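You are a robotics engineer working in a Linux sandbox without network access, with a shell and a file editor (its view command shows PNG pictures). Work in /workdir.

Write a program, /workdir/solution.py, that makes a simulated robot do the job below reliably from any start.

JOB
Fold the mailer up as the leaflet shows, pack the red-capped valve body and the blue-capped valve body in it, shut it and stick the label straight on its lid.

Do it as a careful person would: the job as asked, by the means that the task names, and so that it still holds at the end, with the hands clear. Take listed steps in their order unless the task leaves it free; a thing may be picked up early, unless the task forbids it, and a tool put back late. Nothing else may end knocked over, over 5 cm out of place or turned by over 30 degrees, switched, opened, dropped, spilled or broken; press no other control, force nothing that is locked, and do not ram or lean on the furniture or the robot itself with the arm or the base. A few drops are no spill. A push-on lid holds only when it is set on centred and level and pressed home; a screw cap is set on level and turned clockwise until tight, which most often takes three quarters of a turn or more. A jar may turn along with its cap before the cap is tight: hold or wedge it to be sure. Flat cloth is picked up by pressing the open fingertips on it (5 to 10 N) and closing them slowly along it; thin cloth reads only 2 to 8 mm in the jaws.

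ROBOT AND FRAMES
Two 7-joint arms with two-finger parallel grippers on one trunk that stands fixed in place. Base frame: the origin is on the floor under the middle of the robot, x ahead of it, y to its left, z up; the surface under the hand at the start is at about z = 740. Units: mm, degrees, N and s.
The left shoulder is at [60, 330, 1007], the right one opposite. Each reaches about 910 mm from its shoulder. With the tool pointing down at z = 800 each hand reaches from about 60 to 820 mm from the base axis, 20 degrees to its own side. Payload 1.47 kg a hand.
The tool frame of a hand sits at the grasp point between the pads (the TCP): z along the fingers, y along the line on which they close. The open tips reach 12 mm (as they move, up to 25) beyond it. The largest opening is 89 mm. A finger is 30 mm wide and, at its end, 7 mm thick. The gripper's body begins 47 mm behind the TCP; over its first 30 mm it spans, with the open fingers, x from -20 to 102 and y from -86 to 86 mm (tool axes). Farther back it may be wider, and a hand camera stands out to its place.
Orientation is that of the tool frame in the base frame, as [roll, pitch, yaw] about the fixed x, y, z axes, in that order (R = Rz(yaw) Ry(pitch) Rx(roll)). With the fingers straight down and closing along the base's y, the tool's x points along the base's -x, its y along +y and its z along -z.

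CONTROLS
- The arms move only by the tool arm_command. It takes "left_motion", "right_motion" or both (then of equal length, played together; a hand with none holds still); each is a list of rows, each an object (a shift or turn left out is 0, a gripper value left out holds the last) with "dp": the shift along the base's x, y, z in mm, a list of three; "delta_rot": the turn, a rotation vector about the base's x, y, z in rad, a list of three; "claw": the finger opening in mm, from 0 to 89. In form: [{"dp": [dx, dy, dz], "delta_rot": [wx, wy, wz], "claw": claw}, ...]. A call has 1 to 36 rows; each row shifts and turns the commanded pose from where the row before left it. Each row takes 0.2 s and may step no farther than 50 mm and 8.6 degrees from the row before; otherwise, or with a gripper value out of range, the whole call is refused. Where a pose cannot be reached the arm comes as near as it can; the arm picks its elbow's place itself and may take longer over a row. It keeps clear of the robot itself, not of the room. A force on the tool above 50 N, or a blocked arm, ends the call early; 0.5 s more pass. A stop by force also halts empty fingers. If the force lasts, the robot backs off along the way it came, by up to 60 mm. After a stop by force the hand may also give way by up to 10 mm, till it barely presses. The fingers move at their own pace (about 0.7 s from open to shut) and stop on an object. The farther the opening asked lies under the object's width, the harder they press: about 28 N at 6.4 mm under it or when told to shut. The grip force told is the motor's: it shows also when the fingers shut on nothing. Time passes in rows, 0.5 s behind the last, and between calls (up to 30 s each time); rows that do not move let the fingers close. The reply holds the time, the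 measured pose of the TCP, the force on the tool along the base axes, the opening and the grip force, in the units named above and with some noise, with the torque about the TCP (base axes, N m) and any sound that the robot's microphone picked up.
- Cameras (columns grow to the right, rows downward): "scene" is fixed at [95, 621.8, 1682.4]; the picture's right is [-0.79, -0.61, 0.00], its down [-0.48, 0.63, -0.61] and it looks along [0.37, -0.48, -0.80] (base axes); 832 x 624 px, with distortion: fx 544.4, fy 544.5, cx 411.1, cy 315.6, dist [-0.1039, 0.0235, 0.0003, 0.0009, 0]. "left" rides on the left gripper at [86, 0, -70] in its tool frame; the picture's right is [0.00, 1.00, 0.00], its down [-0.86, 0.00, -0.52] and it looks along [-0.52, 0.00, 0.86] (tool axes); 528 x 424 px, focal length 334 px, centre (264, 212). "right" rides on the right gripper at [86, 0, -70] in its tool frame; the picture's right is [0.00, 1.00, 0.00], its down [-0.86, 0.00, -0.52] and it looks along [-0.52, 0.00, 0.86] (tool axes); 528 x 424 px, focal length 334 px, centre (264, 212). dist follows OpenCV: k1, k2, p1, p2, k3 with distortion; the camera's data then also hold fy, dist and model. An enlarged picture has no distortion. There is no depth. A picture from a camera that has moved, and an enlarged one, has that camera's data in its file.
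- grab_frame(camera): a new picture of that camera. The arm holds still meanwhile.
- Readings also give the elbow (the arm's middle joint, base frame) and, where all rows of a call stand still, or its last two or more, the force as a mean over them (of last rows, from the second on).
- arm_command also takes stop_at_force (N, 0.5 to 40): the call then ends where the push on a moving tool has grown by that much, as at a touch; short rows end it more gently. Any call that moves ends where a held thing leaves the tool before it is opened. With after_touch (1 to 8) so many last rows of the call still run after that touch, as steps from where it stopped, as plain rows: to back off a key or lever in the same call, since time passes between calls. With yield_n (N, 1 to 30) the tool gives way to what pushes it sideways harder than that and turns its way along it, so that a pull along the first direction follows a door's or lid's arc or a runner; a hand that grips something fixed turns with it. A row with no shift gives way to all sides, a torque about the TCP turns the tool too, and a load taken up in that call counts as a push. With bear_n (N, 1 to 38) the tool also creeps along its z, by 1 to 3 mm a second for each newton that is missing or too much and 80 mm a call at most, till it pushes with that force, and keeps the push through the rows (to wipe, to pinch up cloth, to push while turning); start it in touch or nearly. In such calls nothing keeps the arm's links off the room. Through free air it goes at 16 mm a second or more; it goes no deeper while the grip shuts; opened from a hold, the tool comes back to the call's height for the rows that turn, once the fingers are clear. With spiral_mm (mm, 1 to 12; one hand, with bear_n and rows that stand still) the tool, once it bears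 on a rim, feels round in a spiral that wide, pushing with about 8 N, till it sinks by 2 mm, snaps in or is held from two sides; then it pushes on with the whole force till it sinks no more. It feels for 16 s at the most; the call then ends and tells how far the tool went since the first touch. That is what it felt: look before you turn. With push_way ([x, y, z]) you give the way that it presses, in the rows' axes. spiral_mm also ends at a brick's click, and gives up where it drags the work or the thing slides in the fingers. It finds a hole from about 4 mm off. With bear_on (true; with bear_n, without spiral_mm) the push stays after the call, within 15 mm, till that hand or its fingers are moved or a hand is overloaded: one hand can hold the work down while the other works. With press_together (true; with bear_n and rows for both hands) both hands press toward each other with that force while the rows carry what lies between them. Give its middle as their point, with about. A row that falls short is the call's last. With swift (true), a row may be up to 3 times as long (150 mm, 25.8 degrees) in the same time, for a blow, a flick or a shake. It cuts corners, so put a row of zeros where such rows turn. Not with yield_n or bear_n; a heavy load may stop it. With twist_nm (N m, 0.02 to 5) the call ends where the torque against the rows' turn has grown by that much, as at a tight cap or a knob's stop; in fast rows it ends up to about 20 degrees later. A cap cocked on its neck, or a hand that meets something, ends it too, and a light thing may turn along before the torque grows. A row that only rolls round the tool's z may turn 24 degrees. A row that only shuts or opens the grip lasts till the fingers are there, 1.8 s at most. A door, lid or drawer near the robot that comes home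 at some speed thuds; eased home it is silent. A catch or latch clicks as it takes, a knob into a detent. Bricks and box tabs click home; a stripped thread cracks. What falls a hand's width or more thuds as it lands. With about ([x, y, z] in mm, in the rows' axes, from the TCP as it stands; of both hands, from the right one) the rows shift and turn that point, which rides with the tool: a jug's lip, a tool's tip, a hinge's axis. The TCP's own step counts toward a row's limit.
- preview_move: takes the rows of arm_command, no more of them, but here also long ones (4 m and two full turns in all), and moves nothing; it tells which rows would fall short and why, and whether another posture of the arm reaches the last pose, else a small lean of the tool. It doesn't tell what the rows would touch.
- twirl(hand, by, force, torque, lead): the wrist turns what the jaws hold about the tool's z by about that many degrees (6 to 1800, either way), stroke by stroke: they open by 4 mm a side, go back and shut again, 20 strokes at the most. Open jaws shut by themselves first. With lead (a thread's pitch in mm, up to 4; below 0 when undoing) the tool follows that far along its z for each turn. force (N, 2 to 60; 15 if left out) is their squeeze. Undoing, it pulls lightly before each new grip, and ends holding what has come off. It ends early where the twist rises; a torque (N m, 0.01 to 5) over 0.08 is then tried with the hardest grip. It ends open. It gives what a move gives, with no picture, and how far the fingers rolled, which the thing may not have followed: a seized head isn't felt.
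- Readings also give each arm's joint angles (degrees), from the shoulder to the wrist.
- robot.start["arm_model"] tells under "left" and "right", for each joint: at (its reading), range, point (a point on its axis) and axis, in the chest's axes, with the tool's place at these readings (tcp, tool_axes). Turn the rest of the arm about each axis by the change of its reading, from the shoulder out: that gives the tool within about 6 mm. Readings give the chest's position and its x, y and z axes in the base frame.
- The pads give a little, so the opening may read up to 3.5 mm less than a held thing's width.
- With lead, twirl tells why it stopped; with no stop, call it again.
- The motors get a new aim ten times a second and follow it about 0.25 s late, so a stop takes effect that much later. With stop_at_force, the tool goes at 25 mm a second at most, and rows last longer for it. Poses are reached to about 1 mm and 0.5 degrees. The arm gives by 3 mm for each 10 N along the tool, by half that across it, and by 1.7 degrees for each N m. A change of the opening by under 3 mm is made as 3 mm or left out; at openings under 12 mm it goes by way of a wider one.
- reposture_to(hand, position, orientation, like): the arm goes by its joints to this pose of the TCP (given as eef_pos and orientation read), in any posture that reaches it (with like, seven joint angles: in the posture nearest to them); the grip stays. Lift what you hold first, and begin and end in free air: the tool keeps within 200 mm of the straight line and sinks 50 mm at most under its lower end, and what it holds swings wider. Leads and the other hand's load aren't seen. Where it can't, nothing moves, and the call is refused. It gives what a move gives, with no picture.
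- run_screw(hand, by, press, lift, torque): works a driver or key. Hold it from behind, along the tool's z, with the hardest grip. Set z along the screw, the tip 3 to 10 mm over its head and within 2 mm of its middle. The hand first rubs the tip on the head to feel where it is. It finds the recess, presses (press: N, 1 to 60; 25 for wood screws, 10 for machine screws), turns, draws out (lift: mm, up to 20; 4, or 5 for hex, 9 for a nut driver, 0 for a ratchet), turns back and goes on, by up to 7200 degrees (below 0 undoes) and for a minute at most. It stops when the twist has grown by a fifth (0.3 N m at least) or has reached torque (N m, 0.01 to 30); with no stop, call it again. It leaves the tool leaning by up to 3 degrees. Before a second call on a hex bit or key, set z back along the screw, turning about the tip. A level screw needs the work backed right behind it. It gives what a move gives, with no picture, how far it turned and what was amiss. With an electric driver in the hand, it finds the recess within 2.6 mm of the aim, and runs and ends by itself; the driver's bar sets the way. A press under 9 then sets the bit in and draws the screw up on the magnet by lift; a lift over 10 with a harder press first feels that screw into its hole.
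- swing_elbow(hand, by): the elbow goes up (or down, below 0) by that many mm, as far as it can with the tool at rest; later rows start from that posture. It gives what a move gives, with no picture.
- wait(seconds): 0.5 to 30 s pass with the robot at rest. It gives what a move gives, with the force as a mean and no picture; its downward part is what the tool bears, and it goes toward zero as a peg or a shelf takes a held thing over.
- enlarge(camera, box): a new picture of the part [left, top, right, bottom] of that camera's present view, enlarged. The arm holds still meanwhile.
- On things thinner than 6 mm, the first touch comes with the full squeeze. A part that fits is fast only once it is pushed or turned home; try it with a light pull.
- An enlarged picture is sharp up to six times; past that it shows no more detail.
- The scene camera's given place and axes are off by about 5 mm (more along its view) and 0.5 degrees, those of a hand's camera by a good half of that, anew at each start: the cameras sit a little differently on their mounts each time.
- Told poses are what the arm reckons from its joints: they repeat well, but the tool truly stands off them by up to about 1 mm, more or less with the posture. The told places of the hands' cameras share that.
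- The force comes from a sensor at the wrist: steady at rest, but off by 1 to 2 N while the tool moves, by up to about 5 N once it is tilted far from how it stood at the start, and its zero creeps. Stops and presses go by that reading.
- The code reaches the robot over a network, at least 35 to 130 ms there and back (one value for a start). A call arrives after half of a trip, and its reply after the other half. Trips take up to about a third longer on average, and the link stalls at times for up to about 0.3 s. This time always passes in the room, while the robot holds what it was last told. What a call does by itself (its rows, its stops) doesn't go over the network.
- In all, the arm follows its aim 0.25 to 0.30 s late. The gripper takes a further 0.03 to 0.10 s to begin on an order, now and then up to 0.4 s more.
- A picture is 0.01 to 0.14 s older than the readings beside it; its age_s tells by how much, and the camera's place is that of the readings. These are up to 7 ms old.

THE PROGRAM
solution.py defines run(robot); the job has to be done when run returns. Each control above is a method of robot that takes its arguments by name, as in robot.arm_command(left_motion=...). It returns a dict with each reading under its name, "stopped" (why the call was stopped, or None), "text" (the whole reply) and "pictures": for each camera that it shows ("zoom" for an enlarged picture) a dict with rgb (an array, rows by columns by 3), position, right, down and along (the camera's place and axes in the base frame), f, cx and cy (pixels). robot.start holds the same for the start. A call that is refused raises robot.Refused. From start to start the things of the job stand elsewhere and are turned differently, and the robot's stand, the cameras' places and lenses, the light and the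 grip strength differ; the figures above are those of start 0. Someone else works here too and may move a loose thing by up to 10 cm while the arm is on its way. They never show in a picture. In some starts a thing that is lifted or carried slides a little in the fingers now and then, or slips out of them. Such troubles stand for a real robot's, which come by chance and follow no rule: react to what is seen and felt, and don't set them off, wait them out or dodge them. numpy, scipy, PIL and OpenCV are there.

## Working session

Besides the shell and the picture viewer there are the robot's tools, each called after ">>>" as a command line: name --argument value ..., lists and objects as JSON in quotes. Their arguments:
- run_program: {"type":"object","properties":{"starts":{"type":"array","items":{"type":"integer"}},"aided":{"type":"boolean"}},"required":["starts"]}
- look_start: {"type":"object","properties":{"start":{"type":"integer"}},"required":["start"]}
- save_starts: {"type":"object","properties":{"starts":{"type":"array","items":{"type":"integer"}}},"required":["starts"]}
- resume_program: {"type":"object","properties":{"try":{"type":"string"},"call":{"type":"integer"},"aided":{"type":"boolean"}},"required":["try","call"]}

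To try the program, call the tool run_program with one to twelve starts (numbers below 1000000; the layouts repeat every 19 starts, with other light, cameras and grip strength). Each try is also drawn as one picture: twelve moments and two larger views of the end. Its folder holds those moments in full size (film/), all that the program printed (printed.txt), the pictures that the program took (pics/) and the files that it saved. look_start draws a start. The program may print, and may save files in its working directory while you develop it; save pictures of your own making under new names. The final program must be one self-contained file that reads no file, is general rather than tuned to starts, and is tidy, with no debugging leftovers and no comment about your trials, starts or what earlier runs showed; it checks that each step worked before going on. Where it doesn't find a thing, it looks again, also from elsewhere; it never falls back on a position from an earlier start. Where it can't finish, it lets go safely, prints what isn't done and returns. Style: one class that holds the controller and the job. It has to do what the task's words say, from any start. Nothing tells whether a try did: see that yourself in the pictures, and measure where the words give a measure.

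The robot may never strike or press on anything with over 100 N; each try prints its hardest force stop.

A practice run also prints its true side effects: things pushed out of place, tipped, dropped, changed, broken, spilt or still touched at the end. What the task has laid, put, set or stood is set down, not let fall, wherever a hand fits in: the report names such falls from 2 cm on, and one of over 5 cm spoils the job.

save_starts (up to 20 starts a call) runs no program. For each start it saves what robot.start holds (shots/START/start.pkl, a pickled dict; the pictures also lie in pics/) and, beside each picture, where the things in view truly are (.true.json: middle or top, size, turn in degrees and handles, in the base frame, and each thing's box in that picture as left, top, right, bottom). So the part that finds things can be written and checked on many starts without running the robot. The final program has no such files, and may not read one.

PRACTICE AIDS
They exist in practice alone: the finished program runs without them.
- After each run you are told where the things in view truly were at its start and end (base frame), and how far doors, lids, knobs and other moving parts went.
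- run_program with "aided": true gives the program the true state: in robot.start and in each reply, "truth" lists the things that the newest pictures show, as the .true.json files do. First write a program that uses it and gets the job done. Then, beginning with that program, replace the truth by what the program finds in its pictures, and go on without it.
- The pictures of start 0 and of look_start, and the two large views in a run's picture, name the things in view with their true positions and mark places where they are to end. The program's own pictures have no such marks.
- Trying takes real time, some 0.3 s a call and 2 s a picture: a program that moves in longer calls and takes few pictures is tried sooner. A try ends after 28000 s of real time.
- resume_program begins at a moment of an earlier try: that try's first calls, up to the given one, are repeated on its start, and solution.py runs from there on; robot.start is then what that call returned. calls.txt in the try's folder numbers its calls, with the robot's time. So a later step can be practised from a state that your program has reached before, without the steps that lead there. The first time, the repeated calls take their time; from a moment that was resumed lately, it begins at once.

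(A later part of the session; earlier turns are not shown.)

```bash
cd /workdir; cat dev/head.py dev/arms.py
```

```text
import math
import re

import cv2
import numpy as np
from scipy.ndimage import map_coordinates
from scipy.spatial.transform import Rotation

HANDS = ('left', 'right')
SIDE = {'left': -1, 'right': 1}
OTHER = {'left': 'right', 'right': 'left'}
OPEN = 89.0
TABLE = 740.0
STILL = (None, None, None)
Trouble = RuntimeError


def vec(*a):
    return np.array(a, float)


def unit(v):
    return np.asarray(v, float) / np.linalg.norm(v)


def sin(deg):
    return math.sin(math.radians(deg))


def cos(deg):
    return math.cos(math.radians(deg))


def turn(axis, deg):
    return Rotation.from_rotvec(unit(axis) * math.radians(deg)).as_matrix()


def frame(z, x):
    """Tool axes with the fingers along z and the camera on the side of x."""
    z = unit(z)
    x = unit(np.asarray(x, float) - z * np.dot(z, x))
    return np.column_stack([x, np.cross(z, x), z])


def reach(width):
    """How far the fingertips stand beyond the TCP at this opening."""
    return math.sqrt(55 ** 2 - (width / 2 - 9) ** 2) - 29.9


X, Y, Z = np.eye(3)
EYE, SIGHT = vec(86, 0, -70), vec(-sin(31.1), 0, cos(31.1))




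class Packer:
    def __init__(self, robot):
        self.robot = robot
        self.now = robot.start
        self.model = MODEL(robot)
        self.aim = {h: self.relaxed(h) for h in HANDS}
        self.at = {}
        self.lay(vec(0, 0, 0))
        self.mount = {h: np.zeros(6) for h in HANDS}
        self.bench = {}
        self.heard = ''
        self.depth = dict.fromkeys(HANDS, 44.0)
        self.held = {}
        self.shape = BLANK
        self.loose = list(VALVES)

    # ---------------------------------------------------------------- arms

    def pose(self, hand):
        return (vec(*self.now[hand + '_eef_pos']),
                Rotation.from_euler('xyz', self.now[hand + '_orientation'], degrees=True).as_matrix())

    def force(self, hand):
        return vec(*self.now[hand + '_wrist_force'])

    def relaxed(self, hand):
        """The commanded pose, reckoned from the measured one and the arm's give."""
        p, r = self.pose(hand)
        f = r.T @ self.force(hand)
        if np.linalg.norm(f) < 2:
            return p, r
        give = Rotation.from_rotvec(-math.radians(1.7) * vec(*self.now[hand + '_moment']))
        return p - r @ (f * vec(.15, .15, .3)), give.as_matrix() @ r

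    def move(self, paths, step=45, swing=8, roughly=False, **options):
        """Play lists of (position, axes, opening) waypoints; None keeps a value. Tells whether a touch ended it."""
        paths = {h: p if isinstance(p, list) else [p] for h, p in paths.items()}
        for h in paths:
            p, r = self.relaxed(h)
            if np.linalg.norm(p - self.aim[h][0]) > 4 or Rotation.from_matrix(r @ self.aim[h][1].T).magnitude() > .06:
                self.aim[h] = p, r
        knots = {h: [(*self.aim[h], None)] for h in paths}
        for i in range(max(map(len, paths.values()))):
            legs = {}
            for h, path in paths.items():
                (p0, r0, _), (p, r, width) = knots[h][-1], path[min(i, len(path) - 1)]
                legs[h] = (p0, r0, np.zeros(3) if p is None else p - p0,
                           np.zeros(3) if r is None else Rotation.from_matrix(r @ r0.T).as_rotvec(), width)
            n = max(1, *(math.ceil(max(np.linalg.norm(d) / step, np.degrees(np.linalg.norm(w)) / swing) - 1e-6)
                         for _, _, d, w, _ in legs.values()))
            for h, (p0, r0, d, w, width) in legs.items():
                knots[h] += [(p0 + d * k, Rotation.from_rotvec(w * k).as_matrix() @ r0, width)
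                             for k in np.arange(1, n + 1) / n]
        rows = {h: [self.row(a, b) for a, b in zip(k, k[1:])] for h, k in knots.items()}
        count = max(map(len, rows.values()))
        for first in range(0, count, 36):
            self.now = self.robot.arm_command(**{h + '_motion': rows[h][first:first + 36] for h in rows}, **options)
            text = self.now['text']
            self.heard += text
            self.note()
            cut = re.search(r'row (\d+).*(left the tool|short by)', text)
            if cut or self.now['stopped']:
                self.aim = {h: self.relaxed(h) for h in HANDS}
                break
        else:
            self.aim.update({h: self.relaxed(h) if options else knots[h][-1][:2] for h in paths})
        if any(self.now[h + '_width'] < least for h, least in self.held.items()):
            raise Trouble('the grip is lost')
        if cut and cut[2] == 'left the tool':
            rest = {h: k[min(first + int(cut[1]), count):] for h, k in knots.items()}
            return self.move(rest, min(step + 1, 49), min(swing + .1, 8.5), roughly, **options)
        if cut and not roughly:
            raise Trouble('an arm does not reach')
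        if cut and any(path[1:] for path in paths.values()):
            return self.move({h: path[1:] or path for h, path in paths.items()}, step, swing, roughly)
        if self.now['stopped'] and 'as was asked' not in text:
            raise Trouble('a hand meets something')
        return bool(self.now['stopped'])

    def reaches(self, hand, waypoints):
        """Whether the arm can follow these waypoints from its present posture."""
        knots = [self.aim[hand], *waypoints]
        text = self.robot.preview_move(**{hand + '_motion': [self.row(a, (*b[:2], None)) for a, b in zip(knots, knots[1:])]})['text']
        self.log('preview', text.split('\n')[0][:150])
        return 'short by' not in text

    @staticmethod
    def row(a, b):
        row = {'dp': (b[0] - a[0]).tolist(), 'delta_rot': Rotation.from_matrix(b[1] @ a[1].T).as_rotvec().tolist()}
        return row if b[2] is None else dict(row, claw=float(b[2]))

    def wait(self, seconds):
        self.now = self.robot.wait(seconds=seconds)

    def kinematics(self, hand, q):
        """Tool position, tool axes, Jacobian and joint places at the joint angles q."""
        m = self.model[hand]
        r, t, points, axes = np.eye(3), vec(*self.now['chest position']), [], []
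        steps = Rotation.from_rotvec(np.array(m['axis']) * np.radians(q - m['at'])[:, None]).as_matrix()
        for point, axis, step in zip(np.array(m['point']), m['axis'], steps):
            points.append(r @ point + t)
            axes.append(r @ axis)
            t = t + r @ (point - step @ point)
            r = r @ step
        p, points, axes = r @ m['tcp'] + t, np.array(points), np.array(axes)
        return p, r @ np.array(m['tool_axes']).T, np.vstack([np.cross(axes, p - points).T / 300, axes.T]), points

    def solve(self, hand, q, p, r, rounds=40, relax=0.15):
        """Joint angles near q that reach a pose, and the error left in mm."""
        low, high = np.array(self.model[hand]['range']).T
        for i in range(rounds):
            at, axes, jac, _ = self.kinematics(hand, q)
            err = np.r_[(p - at) / 300, Rotation.from_matrix(r @ axes.T).as_rotvec()]
            inverse = jac.T @ np.linalg.inv(jac @ jac.T + 2e-3 * np.eye(6))
            pull = -relax * (i < rounds - 5) * (q * vec(0, 0, 1, 0, .3, 0, 0) + 60 * ((2 * q - low - high) / (high - low)) ** 9)
            dq = np.degrees(inverse @ err) + pull - inverse @ jac @ pull
            q = np.clip(q + dq / max(1, np.abs(dq).max() / 25), low, high)
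        return q, 300 * np.linalg.norm(err)

    def posture(self, hand, poses):
        """The posture at the first pose from which the arm follows the others most freely."""
        low, high = np.array(self.model[hand]['range']).T
        now, best = vec(*self.now[hand + '_joint angles']), (-np.inf, None)
        for seed in [now] + [vec(30, 20, 0, 110, bend, 60, roll) for bend in (-60, 60) for roll in (-130, 0, 130)]:
            q, path, miss = seed, [], 0
            for pose in poses:
                q, err = self.solve(hand, q, *pose[:2], rounds=12 if path else 30)
                path.append(q)
                miss = max(miss, err)
            room = min(25, np.minimum(path - low, high - path).min())
            elbow = min(self.kinematics(hand, q)[3][3, 2] for q in path)
            score = room - 3 * miss - max(0, TABLE + 400 - elbow) / 3 - np.abs(path[0] - now).max() / 60 - 15 * (path[0][5] < 0)
            best = max(best, (score, path), key=lambda b: b[0])
        return best

    def gap(self, angles):
        """The least distance between the two arms' links at these joint angles."""
        links = []
        for hand, q in angles.items():
            p, r, _, joints = self.kinematics(hand, q)
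            knots = [joints[0], joints[3], joints[5], p - 247 * r[:, 2], p - 150 * r[:, 2]]
            links.append(np.vstack([np.linspace(a, b, 8) for a, b in zip(knots, knots[1:])]))
        return np.linalg.norm(links[0][:, None] - links[1], axis=2).min()

    def ease(self, plans):
        """How freely both arms can follow their lists of poses side by side."""
        (a, first), (b, second) = (self.posture(h, plans[h]) for h in HANDS)
        gap = min(self.gap({'left': p, 'right': q}) for p in first[1:] for q in second[1:])
        self.log('ease', round(a), round(b), round(gap))
        return min(a, b, (gap - 140) / 2)

    @staticmethod
    def in_reach(hand, p, r):
        """A position, drawn in toward the shoulder if the arm would be stretched there."""
        stretch = p - 247 * r[:, 2] - vec(60, -330 * SIDE[hand], 1007)
        return p - unit(stretch * (1, 1, 0)) * 1.2 * max(0, np.linalg.norm(stretch) - 660)

    def travel(self, hand, poses, height=320):
        """Go through free air to the first pose, in a posture that suits the ones after it."""
        p, r, width = poses[0]
        over = self.in_reach(hand, vec(*p[:2], max(p[2], TABLE + height)), r)
        score, (q, *_) = self.posture(hand, [(over, r)] + poses)
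        if score < 5: self.log('travel', hand, round(score), q)
        if self.aim[hand][0][2] < TABLE + height - 5:
            self.move({hand: [self.lifted(hand, 190), self.lifted(hand, height)]}, roughly=True)
        higher = self.lifted(hand, height + 70)
        for stage in (None, (*higher[:2], None), (over + 70 * Z, r, q),
                      (vec(430, -260 * SIDE[hand], higher[0][2]), frame(-Z, X), vec(25, 0, 0, 120, 0, 60, 25))):
            if stage:
                self.swing(hand, *stage)
            if self.swing(hand, over, r, q):
                return self.move({hand: poses[0]}, roughly=True)
        raise Trouble('the %s arm finds no way' % hand)

    def swing(self, hand, p, r, q):
        """Go by the joints to a pose; tells whether the robot found a way."""
        try:
            self.now = self.robot.reposture_to(
                hand=hand, position=p.tolist(), like=self.now[hand + '_joint angles'] if q is None else q.tolist(),
                orientation=Rotation.from_matrix(r).as_euler('xyz', degrees=True).tolist())
        except self.robot.Refused as refusal:
            self.log('REFUSED', hand, refusal)
            return False
        self.note()
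        self.aim[hand] = self.relaxed(hand) if self.now['stopped'] else (p, r)
        return not self.now['stopped']

    # ---------------------------------------------------------------- the mailer's frame

    def lay(self, pose):
        """Take a pose (x, y, yaw) as the mailer's."""
        self.at['mailer'] = vec(*pose[:2], wrap(pose[2], -90))
        self.origin, self.axes = vec(*pose[:2], TABLE), turn(Z, pose[2])

    def place(self, u, v, z):
        return self.origin + self.axes @ vec(u, v, z)

    def local(self, p):
        return self.axes.T @ (p - self.origin)

    def carried(self, waypoint, pose):
        """A waypoint on the mailer, when that has come to another pose."""
        r = turn(Z, pose[2]) @ self.axes.T
        return vec(*pose[:2], TABLE) + r @ (waypoint[0] - self.origin), r @ waypoint[1], None

    def tool(self, point, along, camera, width=0.0, pad=0):
        """The waypoint that puts the fingertips' middle, or one pad's end, at a point of the mailer's frame."""
        r = self.axes @ frame(along, camera)
        return self.place(*point) - r @ vec(0, pad * width / 2, reach(width) - 1.5 * abs(pad)), r, width

    @staticmethod
    def shifted(waypoint, by):
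        return waypoint[0] + by, *waypoint[1:]

    def lifted(self, hand, height, width=None):
        p, r = self.aim[hand]
        p = vec(*p[:2], max(p[2], TABLE + height))
        return self.in_reach(hand, p, r) if height > 200 else p, r, width

    def withdraw(self, *hands):
        """Raise these hands and take them out to their own sides."""
        paths = {}
        for h in hands:
            p, r, _ = up = self.lifted(h, 320)
            aside = vec(np.clip(p[0], 400, 450), -SIDE[h] * max(300, -SIDE[h] * p[1]), p[2])
            paths[h] = [self.lifted(h, 190), up, (aside, r, None)]
        self.move(paths, roughly=True)
```

```bash
cd /workdir; cat dev/label.py dev/devtail.py dev/e7.py; head -c 600 dev/const.py
```

```text
    # ---------------------------------------------------------------- the label

    def label_grip(self, pose, z, slew, width=None, back=0):
        """The waypoint of the right hand on the corner of a label that lies at a pose and height."""
        along = vec(-sin(slew) * cos(12), cos(slew) * cos(12), -sin(12))
        r = turn(Z, pose[2]) @ frame(along, np.cross(along, Z))
        return posed(vec((28, -28, z)), pose)[0] - (reach(0) + back) * r[:, 2], r, width

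    def label_place(self, u):
        return vec(*self.place(u, 1, 0)[:2], self.at['mailer'][2])

    def label_seen(self, view, z, droop=(0, 0)):
        """The pose of the label over the lid, with its held corner at a height and sloping down from there."""
        shape, near = [LABEL[0] + np.outer(z - 75 - (LABEL[0][:, :2] - (28, -28)) @ droop, Z)], self.label_place(18)
        pose = search([view], 'paper', shape, 6, near - 45, near + 45)
        pose, share, _ = (None, 0, 0) if pose is None else fit([view], 'paper', shape, pose)
        self.log('label', pose, round(share, 2), self.true('label'))
        if share < .3:
            raise Trouble('the label is not over the lid')
        return pose

    def label(self):
        """Peel the label off its feeder by a corner, lay it on the lid where the leaflet shows it and press it on."""
        def way(slew):
            return [self.label_grip(self.at['label'], 75, slew, 26, 50), self.label_grip(self.at['label'], 75, slew, 26),
                    self.label_grip(self.label_place(16), 130, slew), self.label_grip(self.label_place(16), 96, slew, 12, 48)]

        self.find('right', 'label')
        self.locate('left')
        slew = max((54, 48, 60, 44, 41, 66, 72), key=lambda slew: min(5, self.posture('right', way(slew))[0]))
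        self.log('slew', slew)
        self.travel('right', way(slew))
        self.move({'right': [way(slew)[1]] * 2 + [self.label_grip(self.at['label'], 75, slew, 0)] * 3}, step=15)
        self.feel('right')
        self.move({'right': self.label_grip(self.at['label'], 90, slew)}, step=4)
        self.move({'right': self.label_grip(self.at['label'], 134, slew)}, step=12)
        goal = self.label_place(16)
        for attempt in range(4):
            self.move({'right': self.label_grip(goal, 130, slew)}, step=20)
            view = self.view('left')
            self.matches(view)
            miss = self.label_place(16) - self.label_seen(view, 130, .4 * vec(-sin(slew), cos(slew)))
            if np.abs(miss * (1, 1, 3)).max() < 3:
                break
            goal = goal + miss
        self.move({'right': self.label_grip(goal, 112, slew)}, step=6)
        self.move({'right': self.label_grip(goal, 92, slew)}, step=2, stop_at_force=3)
        height = 96 + self.aim['right'][0][2] - self.label_grip(goal, 92, slew)[0][2]
        self.feel('right'); self.log(self.true('label'))
        pin = self.tool((92 - height, 6, 98), -Z, -X)
        self.travel('left', [self.shifted(pin, 80 * Z), pin])
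        self.move({'left': pin})
        self.move({'left': [STILL] * 12}, bear_n=8, push_way=[0, 0, -1], bear_on=True)
        self.feel('left')
        self.move({'right': [self.label_grip(goal, height, slew, 12, back) for back in (0, 0, 0, 48)]}, step=4)
        self.move({'right': self.lifted('right', 200)})
        self.withdraw('right')

    def rub(self):
        """Press the label on along its length and see that it lies straight within the lid."""
        for u in 22, 52, -16:
            top = self.tool((u, 2, 86), -Z, -X)
            self.move({'left': [self.lifted('left', 125), self.shifted(top, 15 * Z), top]}, step=20)
            self.move({'left': [STILL] * 7}, bear_n=8)
            self.feel('left')
        pose = self.label_seen(self.locate('left'), 77)
        self.withdraw('left')
        u, v, _ = self.local(vec(*pose[:2], TABLE))
        askew = pose[2] - self.at['mailer'][2]
        self.log('label off', round(u, 1), round(v, 1), round(askew, 1))
        if abs(askew) > 5 or abs(u) > 45 or abs(v - 2) > 9:
            raise Trouble('the label lies %.0f degrees askew and %.0f mm off the middle' % (askew, math.hypot(u, v)))

    # ---------------------------------------------------------------- the job

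    def clear(self):
        """Take both hands off the work, the one that holds it last."""
        hands = sorted(HANDS, key=self.held.__contains__)
        self.held.clear()
        for hand in hands:
            try:
                self.let_go(hand)
            except (Trouble, self.robot.Refused) as trouble:
                print('Clearing the %s hand: %s.' % (hand, trouble))

    def attempt(self, what, step, *args):
        """Do a step, starting it afresh after a trouble; tells whether it got done."""
        for _ in range(3):
            try:
                step(*args)
                return True
            except (Trouble, self.robot.Refused) as trouble:
                print('Trouble in %s: %s.' % (what, trouble))
                self.log('RETRY', what, trouble); self.shot()
                self.clear()
        return False

    def steps(self):
        return [('finding the things', self.survey), ('raising the front wall', self.front_wall), ('raising the back wall', self.back_wall),
                ('folding the right ears', self.ears, 'right'), ('folding the left ears', self.ears, 'left'),
                ('rolling the left side over', self.side, 'left'), ('rolling the right side over', self.side, 'right'),
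                *(('packing the ' + name, self.pack, name) for name in VALVES), ('creasing the tuck flap', self.tuck),
                ('folding the left wing', self.wing, 'left'), ('folding the right wing', self.wing, 'right'),
                ('shutting the lid', self.shut), ('laying the label on', self.label), ('pressing the label on', self.rub)]


import time
np.set_printoptions(precision=1, suppress=True, linewidth=170)


def MODEL(robot):
    return robot.start.get('arm_model') or ARM


class Dev(Packer):
    T = {}
    quiet = False
    verbose = False

    def log(self, *a):
        if a[0] == 'ease': return
        print(' '.join(' '.join(map(str, ('%.0f' % self.now['t'], *a))).split()).replace('[ ', '['), file=open('log.txt', 'a'))

    def note(self):
        t = [l for l in self.now['text'].split('\n') if l and not l.startswith(('left_', 'right_', 'chest', 't:', 'left joints', 'right joints'))]
        t = [l[:130] for l in t if 'as was asked' not in l and not l.startswith(('Done', 'Motion done', 'stops so far'))]
        if t: self.log('|'.join(t))

    def truth(self, tag='', cam='scene', box=None):
        if not self.T or not (self.verbose or tag == 'end' or box): return
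        r = self.robot.enlarge(camera=cam, box=box) if box else self.robot.grab_frame(camera=cam)
        seen = {t['name']: t for t in r.get('truth') or []}
        self.T.update(seen)
        m = seen.get('mailer')
        self.log(tag, m and '%d,%d,%d/%d/%d' % (*m['centre'], m['yaw'], m['tilt']), ' '.join('%s=%.0f' % (''.join(w[0] for w in n.split()[1:]), t['now']) for n, t in sorted(seen.items()) if 'now' in t and abs(t['now']) > .6 and not (abs(t['now'] - 89.5) < 1 and ('ear' in n or 'outer' in n)) and not (self.quiet and ('inner' in n or 'top' in n))))

    def shot(self, tag='', size=170, at=(0, 0, 60)):
        c = self.robot.start['pictures'].get('scene') or SCENE
        d = self.place(*at) - np.array(c['position']); z = d @ c['along']
        x, y = c['cx'] + c['f'] * (d @ c['right']) / z, c['cy'] + c['f'] * (d @ c['down']) / z
        self.truth(tag, box=[int(x - size * .67), int(y - size * .5), int(x + size * .67), int(y + size * .5)])

    views = []

    def keep(self, hand, view):
        self.views.append({'shape': self.shape} | {k: np.copy(view[k]) for k in ('rgb', 'error', 'position', 'f', 'centre', 'axes')} | {'hand': hand, 'bench': self.bench[hand], 'at': dict(self.at), 'T': dict(self.T), 't': self.now['t']})

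    def true(self, name):
        t = self.T.get(name.replace(' valve', '-capped valve body'))
        if not t: return ''
        p = vec(*t['centre'][:2], t['yaw'])
        if 'valve' in name: p[:2] += 11.5 * turn(Z, p[2])[:2, 1]
        return 'true %s' % p

    def __init__(self, robot):
        self.T = {t['name']: t for t in robot.start.get('truth') or []}
        grab = robot.grab_frame
        def grab_frame(camera):
            r = grab(camera=camera); self.T.update({t['name']: t for t in r.get('truth') or []}); return r
        class Proxy:
            def __getattr__(_, k): return grab_frame if k == 'grab_frame' else getattr(robot, k)
        super().__init__(Proxy())

    def dump(self):
        import pickle
        pickle.dump(self.views, open('views.pkl', 'wb'))

    def true_frame(self):
        m = self.T['mailer']
        self.lay(vec(*m['centre'][:2], m['yaw']))
        walls = [self.T[n] for n in ('mailer front wall', 'mailer back wall') if n in self.T]

    def feel(self, hand, tag=''):
        p, r = self.pose(hand)
        self.log(tag, hand[0], self.local(p + r[:, 2] * reach(self.now[hand + '_width'])), 'F', self.axes.T @ self.force(hand), 'w', self.now[hand + '_width'])

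    def go(self, first=0, last=99, state=None):
        import pickle, traceback
        if state:
            self.__dict__.update(pickle.loads(state)); self.shape = globals()[self.shape]; self.lay(self.at['mailer'])
        try:
            for k, (what, step, *args) in list(enumerate(self.steps()))[first:last]:
                self.wait(.5 + k / 100)
                self.log('####', k, what)
                st = {n: getattr(self, n) for n in ('at', 'mount', 'bench', 'depth', 'held', 'loose', 'edge', 'aim') if hasattr(self, n)}
                st['shape'] = [n for n in ('BLANK', 'REAR', 'STANDING', 'HALF', 'TRAY', 'AJAR', 'BOX') if globals()[n] is self.shape][0]
                open('state%d.pkl' % k, 'wb').write(pickle.dumps(st))
                if not self.attempt(what, step, *args):
                    self.log('TROUBLE', what); print('NOT DONE', what); break
                self.truth('end')
        except Exception as e:
            self.log('TROUBLE', what, repr(e), traceback.format_exc()[-300:] if not isinstance(e, Trouble) else ''); print('TROUBLE', what, e)
            self.shot()
        finally:
            self.dump()


def run(robot):
    b = Dev(robot); b.go(0, 99)

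ARM={'left': {'at': [37.41, -23.13, -16.28, 126.45, -6.54, 75.97, -156.02], 'range': [[-175.0, 175.0], [-116.0, 118.0], [-175.0, 175.0], [-3.0, 181.0], [-175.0, 175.0], [-95.0, 178.0], [-175.0, 175.0]], 'point': [[60.0, 330.0, 0.0], [60.0, 330.0, 0.0], [-31.4, 399.9, 269.4], [14.3, 383.5, 289.2], [338.6, 248.9, 280.7], [338.6, 248.9, 280.7], [408.0, 218.1, 183.6]], 'axis': [[0.0, 0.0, -1.0], [0.6076, 0.7943, 0.0], [0.312, -0.2387, -0.9196], [0.3784, 0.9191, -0.1101], [-0.8864, 0.3941, 0.2431], [0.4063, 0.9137, 0.0003], [0.0005, -0.0006, 1.0]], 'slides': [False, False, False, False, False, Fal
```

```bash
cd /workdir; cat dev/fold.py dev/lid.py
```

```text
    # ---------------------------------------------------------------- folding the tray

    def press(self, hand, force):
        """Hold the card down under the fingertips."""
        p, r = self.aim[hand]
        home = unit(vec(60, -330 * SIDE[hand], p[2]) - p)
        way = unit(.3 * home + .6 * r[:, 2] - .4 * Z)
        self.move({hand: [STILL] * 7}, bear_n=force, push_way=way.tolist(), bear_on=True)

    def wall_grip(self, hand, angle=90, width=0, pitch=0):
        """The waypoint of a hand on the front wall, with the floor pitched up about the back crease."""
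        s, span = SIDE[hand], 93.2 + min(pitch / 20, 3)
        tilt = turn(X, 90 - angle - pitch)
        hinge = vec(60 * s, 46.6 - span * cos(pitch), 1.4 + span * sin(pitch))
        return self.tool(hinge + tilt @ (self.depth[hand] * Z), tilt @ vec(-s * sin(30), 0, -cos(30)), -s * X, width)

    def pitched(self, pitch):
        return self.wall_grip('left', np.interp(pitch, (0, 20, 90, 130), (88, 78, 25, 0)), 0, pitch)

    def take_wall(self, hand, grip, later):
        """Pinch the front wall, which at first stands only part way up."""
        angle, width = (80, 72) if self.shape is REAR else (90, 44)
        over = grip(hand, angle, width)
        self.travel(hand, [self.shifted(over, -70 * over[1][:, 2] + 30 * Z), over, *later])
        self.move({hand: [over] + [grip(hand, angle, 20)] * 3}, step=25)
        self.move({hand: [grip(hand, angle)] * 3})
        self.feel(hand, 'pinch')
        if not 1.5 < self.now[hand + '_width'] < 6:
            raise Trouble('the front wall is not in the fingers')
        self.held[hand] = 1.5
        self.depth[hand] += (self.pose(hand)[0] - self.aim[hand][0])[2] / sin(angle)
        self.move({hand: grip(hand)}, swing=4)

    def let_go(self, hand):
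        self.held.pop(hand, None)
        (p, r), width = self.aim[hand], min(self.now[hand + '_width'] + 27, OPEN)
        if p[2] < TABLE + 250:
            self.move({hand: [(p - 4 * r[:, 2], None, width)] * 3 + [(p - 70 * r[:, 2] + 30 * Z, None, None)]}, step=30, roughly=True)
        self.withdraw(hand)

    def release(self):
        for hand in list(self.held):
            self.let_go(hand)

    def slide(self, hand, way):
        """Take the mailer along by its front wall."""
        if (way != self.at['mailer']).any():
            self.move({hand: [self.carried(self.aim[hand], pose) for pose in way[[7, -1]]]}, step=14, swing=4)
            self.lay(way[-1])

    def steady(self, hand, stage, grip, later=list):
        """Have the other hand hold the mailer at a place for this stage, and give this hand's view of it."""
        holder = OTHER[hand]
        if hand not in self.held:
            self.withdraw(hand)
        if holder not in self.held:
            self.locate(holder)
        way = self.route(stage, self.shape, self.at['mailer'], self.loose)
        if holder not in self.held:
            self.depth[holder] = 44
            self.take_wall(holder, grip, [self.carried(grip(holder), pose) for pose in way[3::4]] +
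                           [self.carried(waypoint, way[-1]) for waypoint in later()])
        if hand in self.held:
            self.let_go(hand)
        self.slide(holder, way)
        view = self.locate(hand)
        self.log('grip off', self.local(self.aim[holder][0]) - self.local(grip(holder)[0]))
        if np.linalg.norm(self.aim[holder][0] - grip(holder)[0]) > 20:
            raise Trouble('the mailer has moved in the fingers')
        return view

    def lifting_pad(self, style, angle, radius, lean, width=44, off=1.5):
        """The waypoint that puts one pad's end behind the front wall, when that stands at an angle."""
        _, u, camera, _ = style
        point = u, -46.6 - radius * cos(angle) - off * sin(angle), 1.4 + radius * sin(angle) - off * cos(angle)
        return self.tool(point, (0, sin(lean), -cos(lean)), camera * X, width, camera)

    def lifting_plans(self, style):
        """The main waypoints of the hand that lifts the front wall and of the one that holds the floor."""
        hand, u, _, lean = style
        start = self.lifting_pad(style, 0, 85, 4.5, off=-6)
        hold = self.tool((u, -2, 14), (0, -sin(lean), -cos(lean)), Y, OPEN)
        return {hand: [self.shifted(start, self.axes @ vec(100 * SIDE[hand], -40, 160)), start,
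                       self.lifting_pad(style, 0, 92, 46), self.lifting_pad(style, 100, 62, 46)],
                OTHER[hand]: [self.shifted(hold, self.axes @ vec(-70 * SIDE[hand], 20, 130)), hold]}

    def front_wall(self):
        """Lift the front wall by its edge while the other hand holds the floor."""
        self.shape = BLANK
        self.make_room()
        self.withdraw(*HANDS)
        style = max(((h, SIDE[h] * u, -SIDE[h] * camera, lean) for lean in (17, 25) for h in HANDS
                     for u, camera in ((32, 1), (-32, 1), (32, -1), (70, 1), (-70, 1), (70, -1))),
                    key=lambda s: min(self.ease(self.lifting_plans(s)), 4) - s[3] / 4 - abs(s[1]) / 15)
        hand, holder, before = style[0], OTHER[style[0]], self.at['mailer']
        self.log('style', style, self.ease(self.lifting_plans(style)))
        plans = self.lifting_plans(style)
        for h in plans:
            self.travel(h, plans[h])
        self.move({hand: self.shifted(plans[hand][1], 50 * Z), holder: self.shifted(plans[holder][1], 60 * Z)})
        self.wait(1)
        if not self.matches(*map(self.view, HANDS)) or np.abs(self.at['mailer'] - before).max() > 8:
            self.withdraw(*HANDS)
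            self.find(holder, 'mailer')
            self.lay(self.at['mailer'])
            raise Trouble('the mailer has moved')
        self.move({holder: self.lifting_plans(style)[holder][1]})
        self.press(holder, 33)
        self.feel(holder)
        level = self.start_crease(style)

        def pad(*place, **options):
            return self.lifting_pad(style, *place, **options)

        self.wait(2)
        self.move({hand: [pad(27, 88, 28), pad(12, 92, 42)]}, step=10)
        self.move({hand: [self.shifted(pad(0, r, 46, off=-5.5), level * Z) for r in (92, 62)]}, step=12)
        self.feel(hand, 'scoop')
        sweep = [pad(a, 62, 46, np.interp(a, (28, 58), (44, 14))) for a in np.linspace(16, 104, 12)]
        self.move({hand: sweep}, step=14)
        self.wait(4)
        self.move({hand: sweep[-2:6:-1] + [self.shifted(sweep[7], -60 * sweep[7][1][:, 2])]}, step=20)
        self.withdraw(*HANDS)
        self.shape = REAR
        angle = slant(self.locate('left'), self.at['mailer'], FRONT_PANELS, -46.6, range(-100, 1, 2))
        self.log('front', angle); self.truth()
        if angle < 40:
            raise Trouble('the front wall does not stay up')

    def start_crease(self, style):
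        """Press a pad on the front wall's edge and raise it by friction. Gives the bench's level as felt, plus 6."""
        def edge(angle, radius=74, off=1.5):
            return self.lifting_pad(style, angle, radius, 4.5 + .6 * angle, off=off)

        hand, start, near = style[0], edge(0, 85, -6), edge(0, 77)
        for attempt in range(4):
            self.move({hand: [self.shifted(start, 25 * Z), start]}, step=20)
            touched = self.move({hand: self.shifted(start, -9 * Z)}, step=2, stop_at_force=2)
            level = self.pose(hand)[0][2] if touched else start[0][2] - 5.6
            self.log('level', touched, round(level - start[0][2], 1))
            self.move({hand: [(vec(*w[0][:2], level), w[1], None) for w in (start, near)]}, step=3)
            self.move({hand: [STILL] * 7}, bear_n=12, push_way=(self.axes @ vec(0, cos(10), -sin(10))).tolist())
            self.feel(hand, 'edge')
            for a, b in (0, 10), (10, 21), (21, 32):
                way = self.axes @ vec(0, cos((a + b) / 2), -sin((a + b) / 2))
                if (self.pose(hand)[0] - edge(a)[0]) @ way > 8:
                    break
                lag = self.aim[hand][0] - self.pose(hand)[0]
                base = (lag @ way) * way + self.pose(hand)[0] - edge(a)[0]
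                self.move({hand: [self.shifted(edge(c), base) for c in np.linspace(a, b, 5)[1:]]},
                          bear_n=14, push_way=way.tolist())
                self.feel(hand, b); self.log((self.pose(hand)[0] - edge(b)[0]) @ way)
                if b == 32 and self.force(hand) @ way < -6:
                    return level - start[0][2] + 6
            self.move({hand: self.shifted(start, 40 * Z)}, step=20)
        raise Trouble('the front wall does not lift')

    def back_wall(self):
        """Pin the far end and turn the floor over about the back crease, so that the back wall stays up."""
        self.steady('right', 'back wall', self.wall_grip, lambda: map(self.pitched, range(0, 131, 26)))
        pin = self.tool((55, 250, 18), (-cos(58) * cos(8), -cos(58) * sin(8), -sin(58)), (-.14, .99, 0))
        arc = [self.pitched(p) for p in range(0, 131, 10)]
        if not self.reaches('left', arc):
            raise Trouble('the left arm needs another posture')
        self.travel('right', [self.shifted(pin, 70 * Z), pin])
        self.move({'right': pin})
        self.press('right', 28)
        self.feel('right', 'pin')
        self.move({'left': arc}, step=16)
        self.wait(4)
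        self.feel('left'); self.feel('right'); self.truth()
        self.move({'left': arc[-2:7:-1]}, step=22)
        self.move({'right': [self.shifted(pin, self.axes @ by) for by in (vec(20, 0, 15), vec(130, 0, 130))]}, step=25, roughly=True)
        self.withdraw('right')
        self.move({'left': arc[7::-1] + [self.wall_grip('left')]}, step=22)
        self.feel('left')
        self.shape = STANDING
        if self.lean(self.locate('right')) < 45:
            raise Trouble('the back wall does not stay up')

    def hold_tray(self, hand):
        holder = OTHER[hand]
        self.steady(hand, 'sides', self.wall_grip, lambda: [self.rolled(self.wall_grip(holder), SIDE[hand], 42)])

    def rolled(self, waypoint, s, angle):
        """The waypoint carried along when the side s of the tray is raised by an angle."""
        pivot, r = self.place(-109 * s, 0, 0), turn(self.axes[:, 1], -s * angle)
        return pivot + r @ (waypoint[0] - pivot), r @ waypoint[1], waypoint[2]

    def sloped(self, s, u, v, z, width=0):
        return self.tool((u * s, v, z), (-s, 0, -1), Z, width)

    def ears(self, hand):
        s = SIDE[hand]

        def at(u, v, width, z=17):
            return self.sloped(s, u, v, z, width)

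        def fold(sign, start):
            push = [at(115.3 + 31 * cos(a), sign * (28 - 31 * sin(a)), 40) for a in (0, 25, 45, 62)]
            return [at(180, start, 40, 45), at(170, start, 40), at(146, start, 40), *push, at(172, sign * 2, 40, 22)]

        self.hold_tray(hand)
        front, back = fold(-1, -40), fold(1, 52)
        both = [at(170, 1, 84, 22), at(138, 1, 84, 19), at(134, 1, 44, 19), at(105, 1, 42, 20), at(80, 1, 36, 22)]
        self.travel(hand, [self.shifted(front[0], 110 * Z), front[2], back[2], both[-1]])
        for part in front[:-1], front[-1:] + back[:-1], back[-1:] + both[:3], both[3:]:
            self.move({hand: part}, step=14)
            self.feel(hand); self.truth('ears', hand)
        self.wait(4)
        self.move({hand: [at(84, 1, 20, 22), at(150, 1, 20, 40), at(190, 1, 20, 130)]}, step=25)
        self.truth('ears done', hand)
        if self.stand_out(hand, [upright((120, -48), (146, -48), 74) + 15 * Z, *hinged([EAR + 8 * X], 46.6, 60)]):
            raise Trouble('an ear still stands out')

    def side(self, hand):
        s, holder = SIDE[hand], OTHER[hand]

        def curl(angle, radius, roll=0):
            corner = vec(-109, 0) + 217.2 * vec(cos(roll), sin(roll)) + radius * vec(cos(angle), sin(angle))
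            return self.sloped(s, corner[0] + 10.6, -12, corner[1] - 9.2)

        self.hold_tray(hand)
        grip = *self.aim[holder], None
        under = [curl(22, 190, 42), curl(24, 120, 42)]
        roll = [curl(*c) for c in ((50, 116), (65, 114), (80, 113), (95, 113), (106, 114), (114, 110), (122, 99), (130, 87))]
        self.travel(hand, [self.shifted(under[0], self.axes @ vec(60 * s, 0, 0)), under[1], roll[2], roll[-1]])
        self.move({holder: [self.rolled(grip, s, a) for a in range(7, 43, 7)]}, step=20, swing=4)
        self.move({hand: under}, step=25)
        self.feel(holder)
        self.move({hand: [curl(a, 118, r) for a, r in ((42, 42), (44, 35), (46, 28), (48, 21), (50, 14), (50, 7), (50, 0))],
                   holder: [self.rolled(grip, s, r) for r in range(42, -1, -7)]}, step=16, swing=4)
        self.move({hand: roll[1:]}, step=16)
        self.feel(hand); self.feel(holder)
        self.wait(2)
        self.move({hand: roll[-2:1:-1] + [self.sloped(s, 190, -12, 130), self.sloped(s, 215, -12, 200)]}, step=25)
        self.truth('sprung', OTHER[hand])
        self.tuck_side(hand)
        self.shape = HALF if hand == 'left' else TRAY

    def straddle(self, s, u, z, lean, width):
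        """The waypoint that puts the outer pad's end at u, z, with the inner pad over the tray."""
        along = turn(X, 16) @ vec(-s * sin(lean), 0, -cos(lean))
        return self.tool((u * s, 4, z), along, turn(X, 16) @ Y, width, s)

    def tuck_side(self, hand):
        s = SIDE[hand]
        over = [self.straddle(s, *p, 80) for p in ((250, 175, 12), (250, 112, 12), (210, 105, 14), (162, 84, 18), (143, 64, 24))]
        down = [self.straddle(s, *p) for p in ((127, 63, 23, 72), (112, 62, 22, 64), (111, 52, 13, 60), (111, 42, 5, 55))]
        shut = [self.straddle(s, *p) for p in ((111, 32, 3, 42), (110.5, 30, 2, 28), (110, 31, 0, 16), (109.6, 33, 0, 6))]
        self.travel(hand, [over[0], over[2], over[-1], shut[-1]])
        for part in over[1:], down:
            self.move({hand: part}, step=12, swing=4)
            self.feel(hand); self.truth('over', hand)
        self.move({hand: [w for w in shut for _ in range(3)]}, step=8)
        for attempt in range(4):
            self.feel(hand, 'click' in self.heard); self.truth('squeeze', hand)
            apart = self.straddle(s, 121, 32, 0, 34)
            self.move({hand: [apart] * 3 + [self.straddle(s, 121, 100, 0, 34)]}, step=25)
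            self.truth('rolled', hand)
            if 'click' not in self.heard:
                self.move({hand: [self.straddle(s, 102, z, 0, 0) for z in (100, 100, 100, 88)]})
                self.move({hand: [STILL] * 8}, bear_n=15, push_way=[0, 0, -1])
                self.feel(hand, 'click' in self.heard)
            self.move({hand: self.lifted(hand, 130)})
            self.truth('seated', hand)
            if 'click' in self.heard:
                self.heard = ''
                return
            self.move({hand: [self.straddle(s, 127, z, 0, 50) for z in (100, 100, 25, 25)] + [self.straddle(s, 109.6, 25, 0, 8)] * 4}, step=20)
        raise Trouble('the tab does not go into its slot')

    # ---------------------------------------------------------------- the lid

    def corner_grip(self, hand, angle=90, width=0):
        """The waypoint of a hand on the front wall that leans out of the lid's way."""
        s = SIDE[hand]
        return self.tool((48 * s, -46.6, 10.4 + self.depth[hand]), (-s * sin(42), 0, -cos(42)), s * X, width)

    def tuck(self):
        """Crease the tuck flap and push the back wall home with it."""
        def grip(lean, fold, width=0):
            crease = vec(-48, 46.6 + 162.9 * cos(lean), 1.4 + 162.9 * sin(lean) + min(fold / 8, 4))
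            along = vec(0, cos(lean + fold), sin(lean + fold))
            return self.tool(crease + 23 * along, -along * cos(50) + sin(50) * X, -X, width)

        lean = self.lean(self.steady('left', 'tuck', self.corner_grip))
        arc = [grip(lean, a) for a in range(0, 101, 10)]
        over = grip(lean, 0, 84)
        self.travel('left', [self.shifted(over, -70 * over[1][:, 2]), over, *arc[2::2]])
        self.move({'left': [over] * 2 + [grip(lean, 0, 25)] * 3 + [arc[0]] * 3}, step=25)
        self.feel('left', 'pinch')
        self.move({'left': arc[1:]}, step=14, swing=5)
        self.feel('left'); self.truth('tuck')
        self.wait(4)
        self.move({'left': [grip(lean, 80), grip(lean + 8, 60), grip(85, 55), grip(97, 52)]}, step=14)
        self.feel('left'); self.feel('right'); self.truth('latched')
        back = grip(90, 55, 30)
        self.shape = AJAR
        self.move({'left': [grip(90, 55)] + [back] * 3 + [self.shifted(back, -70 * back[1][:, 2])]}, step=22)
        self.truth('sprung')
        self.withdraw('left')
        if self.lean(self.locate('left')) < 80:
            self.shape = TRAY
            raise Trouble('the back wall does not stay upright')

    def wing(self, hand):
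        s = SIDE[hand]

        def at(u, v, width, yaw, z=121):
            along = vec(-s * cos(yaw) * cos(12), -sin(yaw) * cos(12), -sin(12))
            return self.tool((u * s, v, z), along, Z, width, -s)

        self.steady(hand, hand + ' wing', self.corner_grip)
        reach_in = [at(215, 155, 60, 25, 130), at(140, 150, 60, 25, 108)]
        push = [at(142, 45, 60, 25), at(140, 21, 60, 25), at(125, 6, 58, 25), at(108, -1, 56, 25), at(90, -1, 54, 18), at(56, 2, 50, 0)]
        self.travel(hand, [self.shifted(reach_in[0], 60 * Z), reach_in[1], push[2], push[-1]])
        for part in reach_in + push[:1], push[1:3], push[3:]:
            self.move({hand: part}, step=14)
            self.feel(hand); self.truth('wing')
        self.move({hand: [at(56, 48 - w, w, 0) for w in (40, 30, 22, 22)]})
        self.wait(4)
        self.feel(hand); self.truth('squeezed')
        self.move({hand: [at(56, -5, 60, 0)] + [at(56, -27, OPEN, 0)] * 2 + [at(190, -27, OPEN, 0), at(200, -27, OPEN, 0, 200)]}, step=20)
        self.withdraw(hand)
        self.truth('wing done')
        if self.stand_out(hand, hinged([WING + 15 * X], 46.6, 90)):
            raise Trouble('the wing still stands out')
        self.slide(OTHER[hand], self.route('tuck' if hand == 'left' else 'label', AJAR, self.at['mailer']))

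    def shut(self):
        hand, s = 'right', 1

        def contacts(angle, fold, back, front):
            lid, tuck = (vec(0, -sin(a), cos(a)) for a in (angle, angle + fold))
            corner = vec(0, 46.6, 76.2) + 88.1 * lid
            return corner - back * lid - 1.4 * np.cross(X, lid), corner + front * tuck - 1.4 * np.cross(X, tuck)

        def spans(angle, fold, back=30, front=42):
            a, b = contacts(angle, fold, back, front)
            return self.tool((a + b) / 2, np.cross(X, b - a), -s * X, np.linalg.norm(b - a))

        def rear(angle, back, width, lean=0):
            return self.tool(contacts(angle, 0, back, 0)[0], (0, sin(lean), -cos(lean)), -s * X, width, s)

        self.release()
        self.locate(hand)
        start = self.tool((0, 62, 200), -Z, -s * X, 50, s)
        self.travel(hand, [self.shifted(start, 40 * Z), start, spans(50, 117), rear(90, 24, 62)])
        self.truth('over', hand)
        self.move({hand: [start, self.tool((0, 57, 172), -Z, -s * X, 48, s)]}, step=9)
        self.feel(hand); self.truth()
        self.move({hand: [self.tool((0, 52, 156), -Z, -s * X, 42, s), spans(2, 115, 14, 30)]}, step=9, swing=5)
        for part in (((8, 115, 14, 30), (14, 115, 14, 30), (20, 115, 14, 30)), ((26, 115, 15, 32), (32, 116, 17, 35), (38, 116, 20, 38)), ((42, 116, 20, 38), (46, 116, 20, 38), (50, 114, 20, 38), (54, 111, 20, 38), (57, 108, 20, 38))):
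            self.feel(hand, 'lid'); self.truth()
            self.move({hand: [spans(*p) for p in part]}, step=9, swing=7)
        self.feel(hand, 'in'); self.truth()
        for part in ((59, 20, 54, 30), (64, 22, 62, 15), (70, 24, 62)), ((76, 24, 62), (82, 24, 62), (88, 24, 62)):
            self.move({hand: [rear(*p) for p in part]}, step=7, swing=6)
            self.feel(hand, 'lid'); self.truth()
        self.move({hand: [(None, None, None)] * 8}, bear_n=10)
        self.feel(hand, 'home'); self.truth()
        self.wait(4)
        self.move({hand: self.lifted(hand, 150)}, step=10)
        self.withdraw(hand)
        self.truth('shut')
        if self.stand_out(hand, [upright((-80, -48), (80, -48), 20) + 90 * Z]):
            raise Trouble('the lid is not down')
        self.shape = BOX
```

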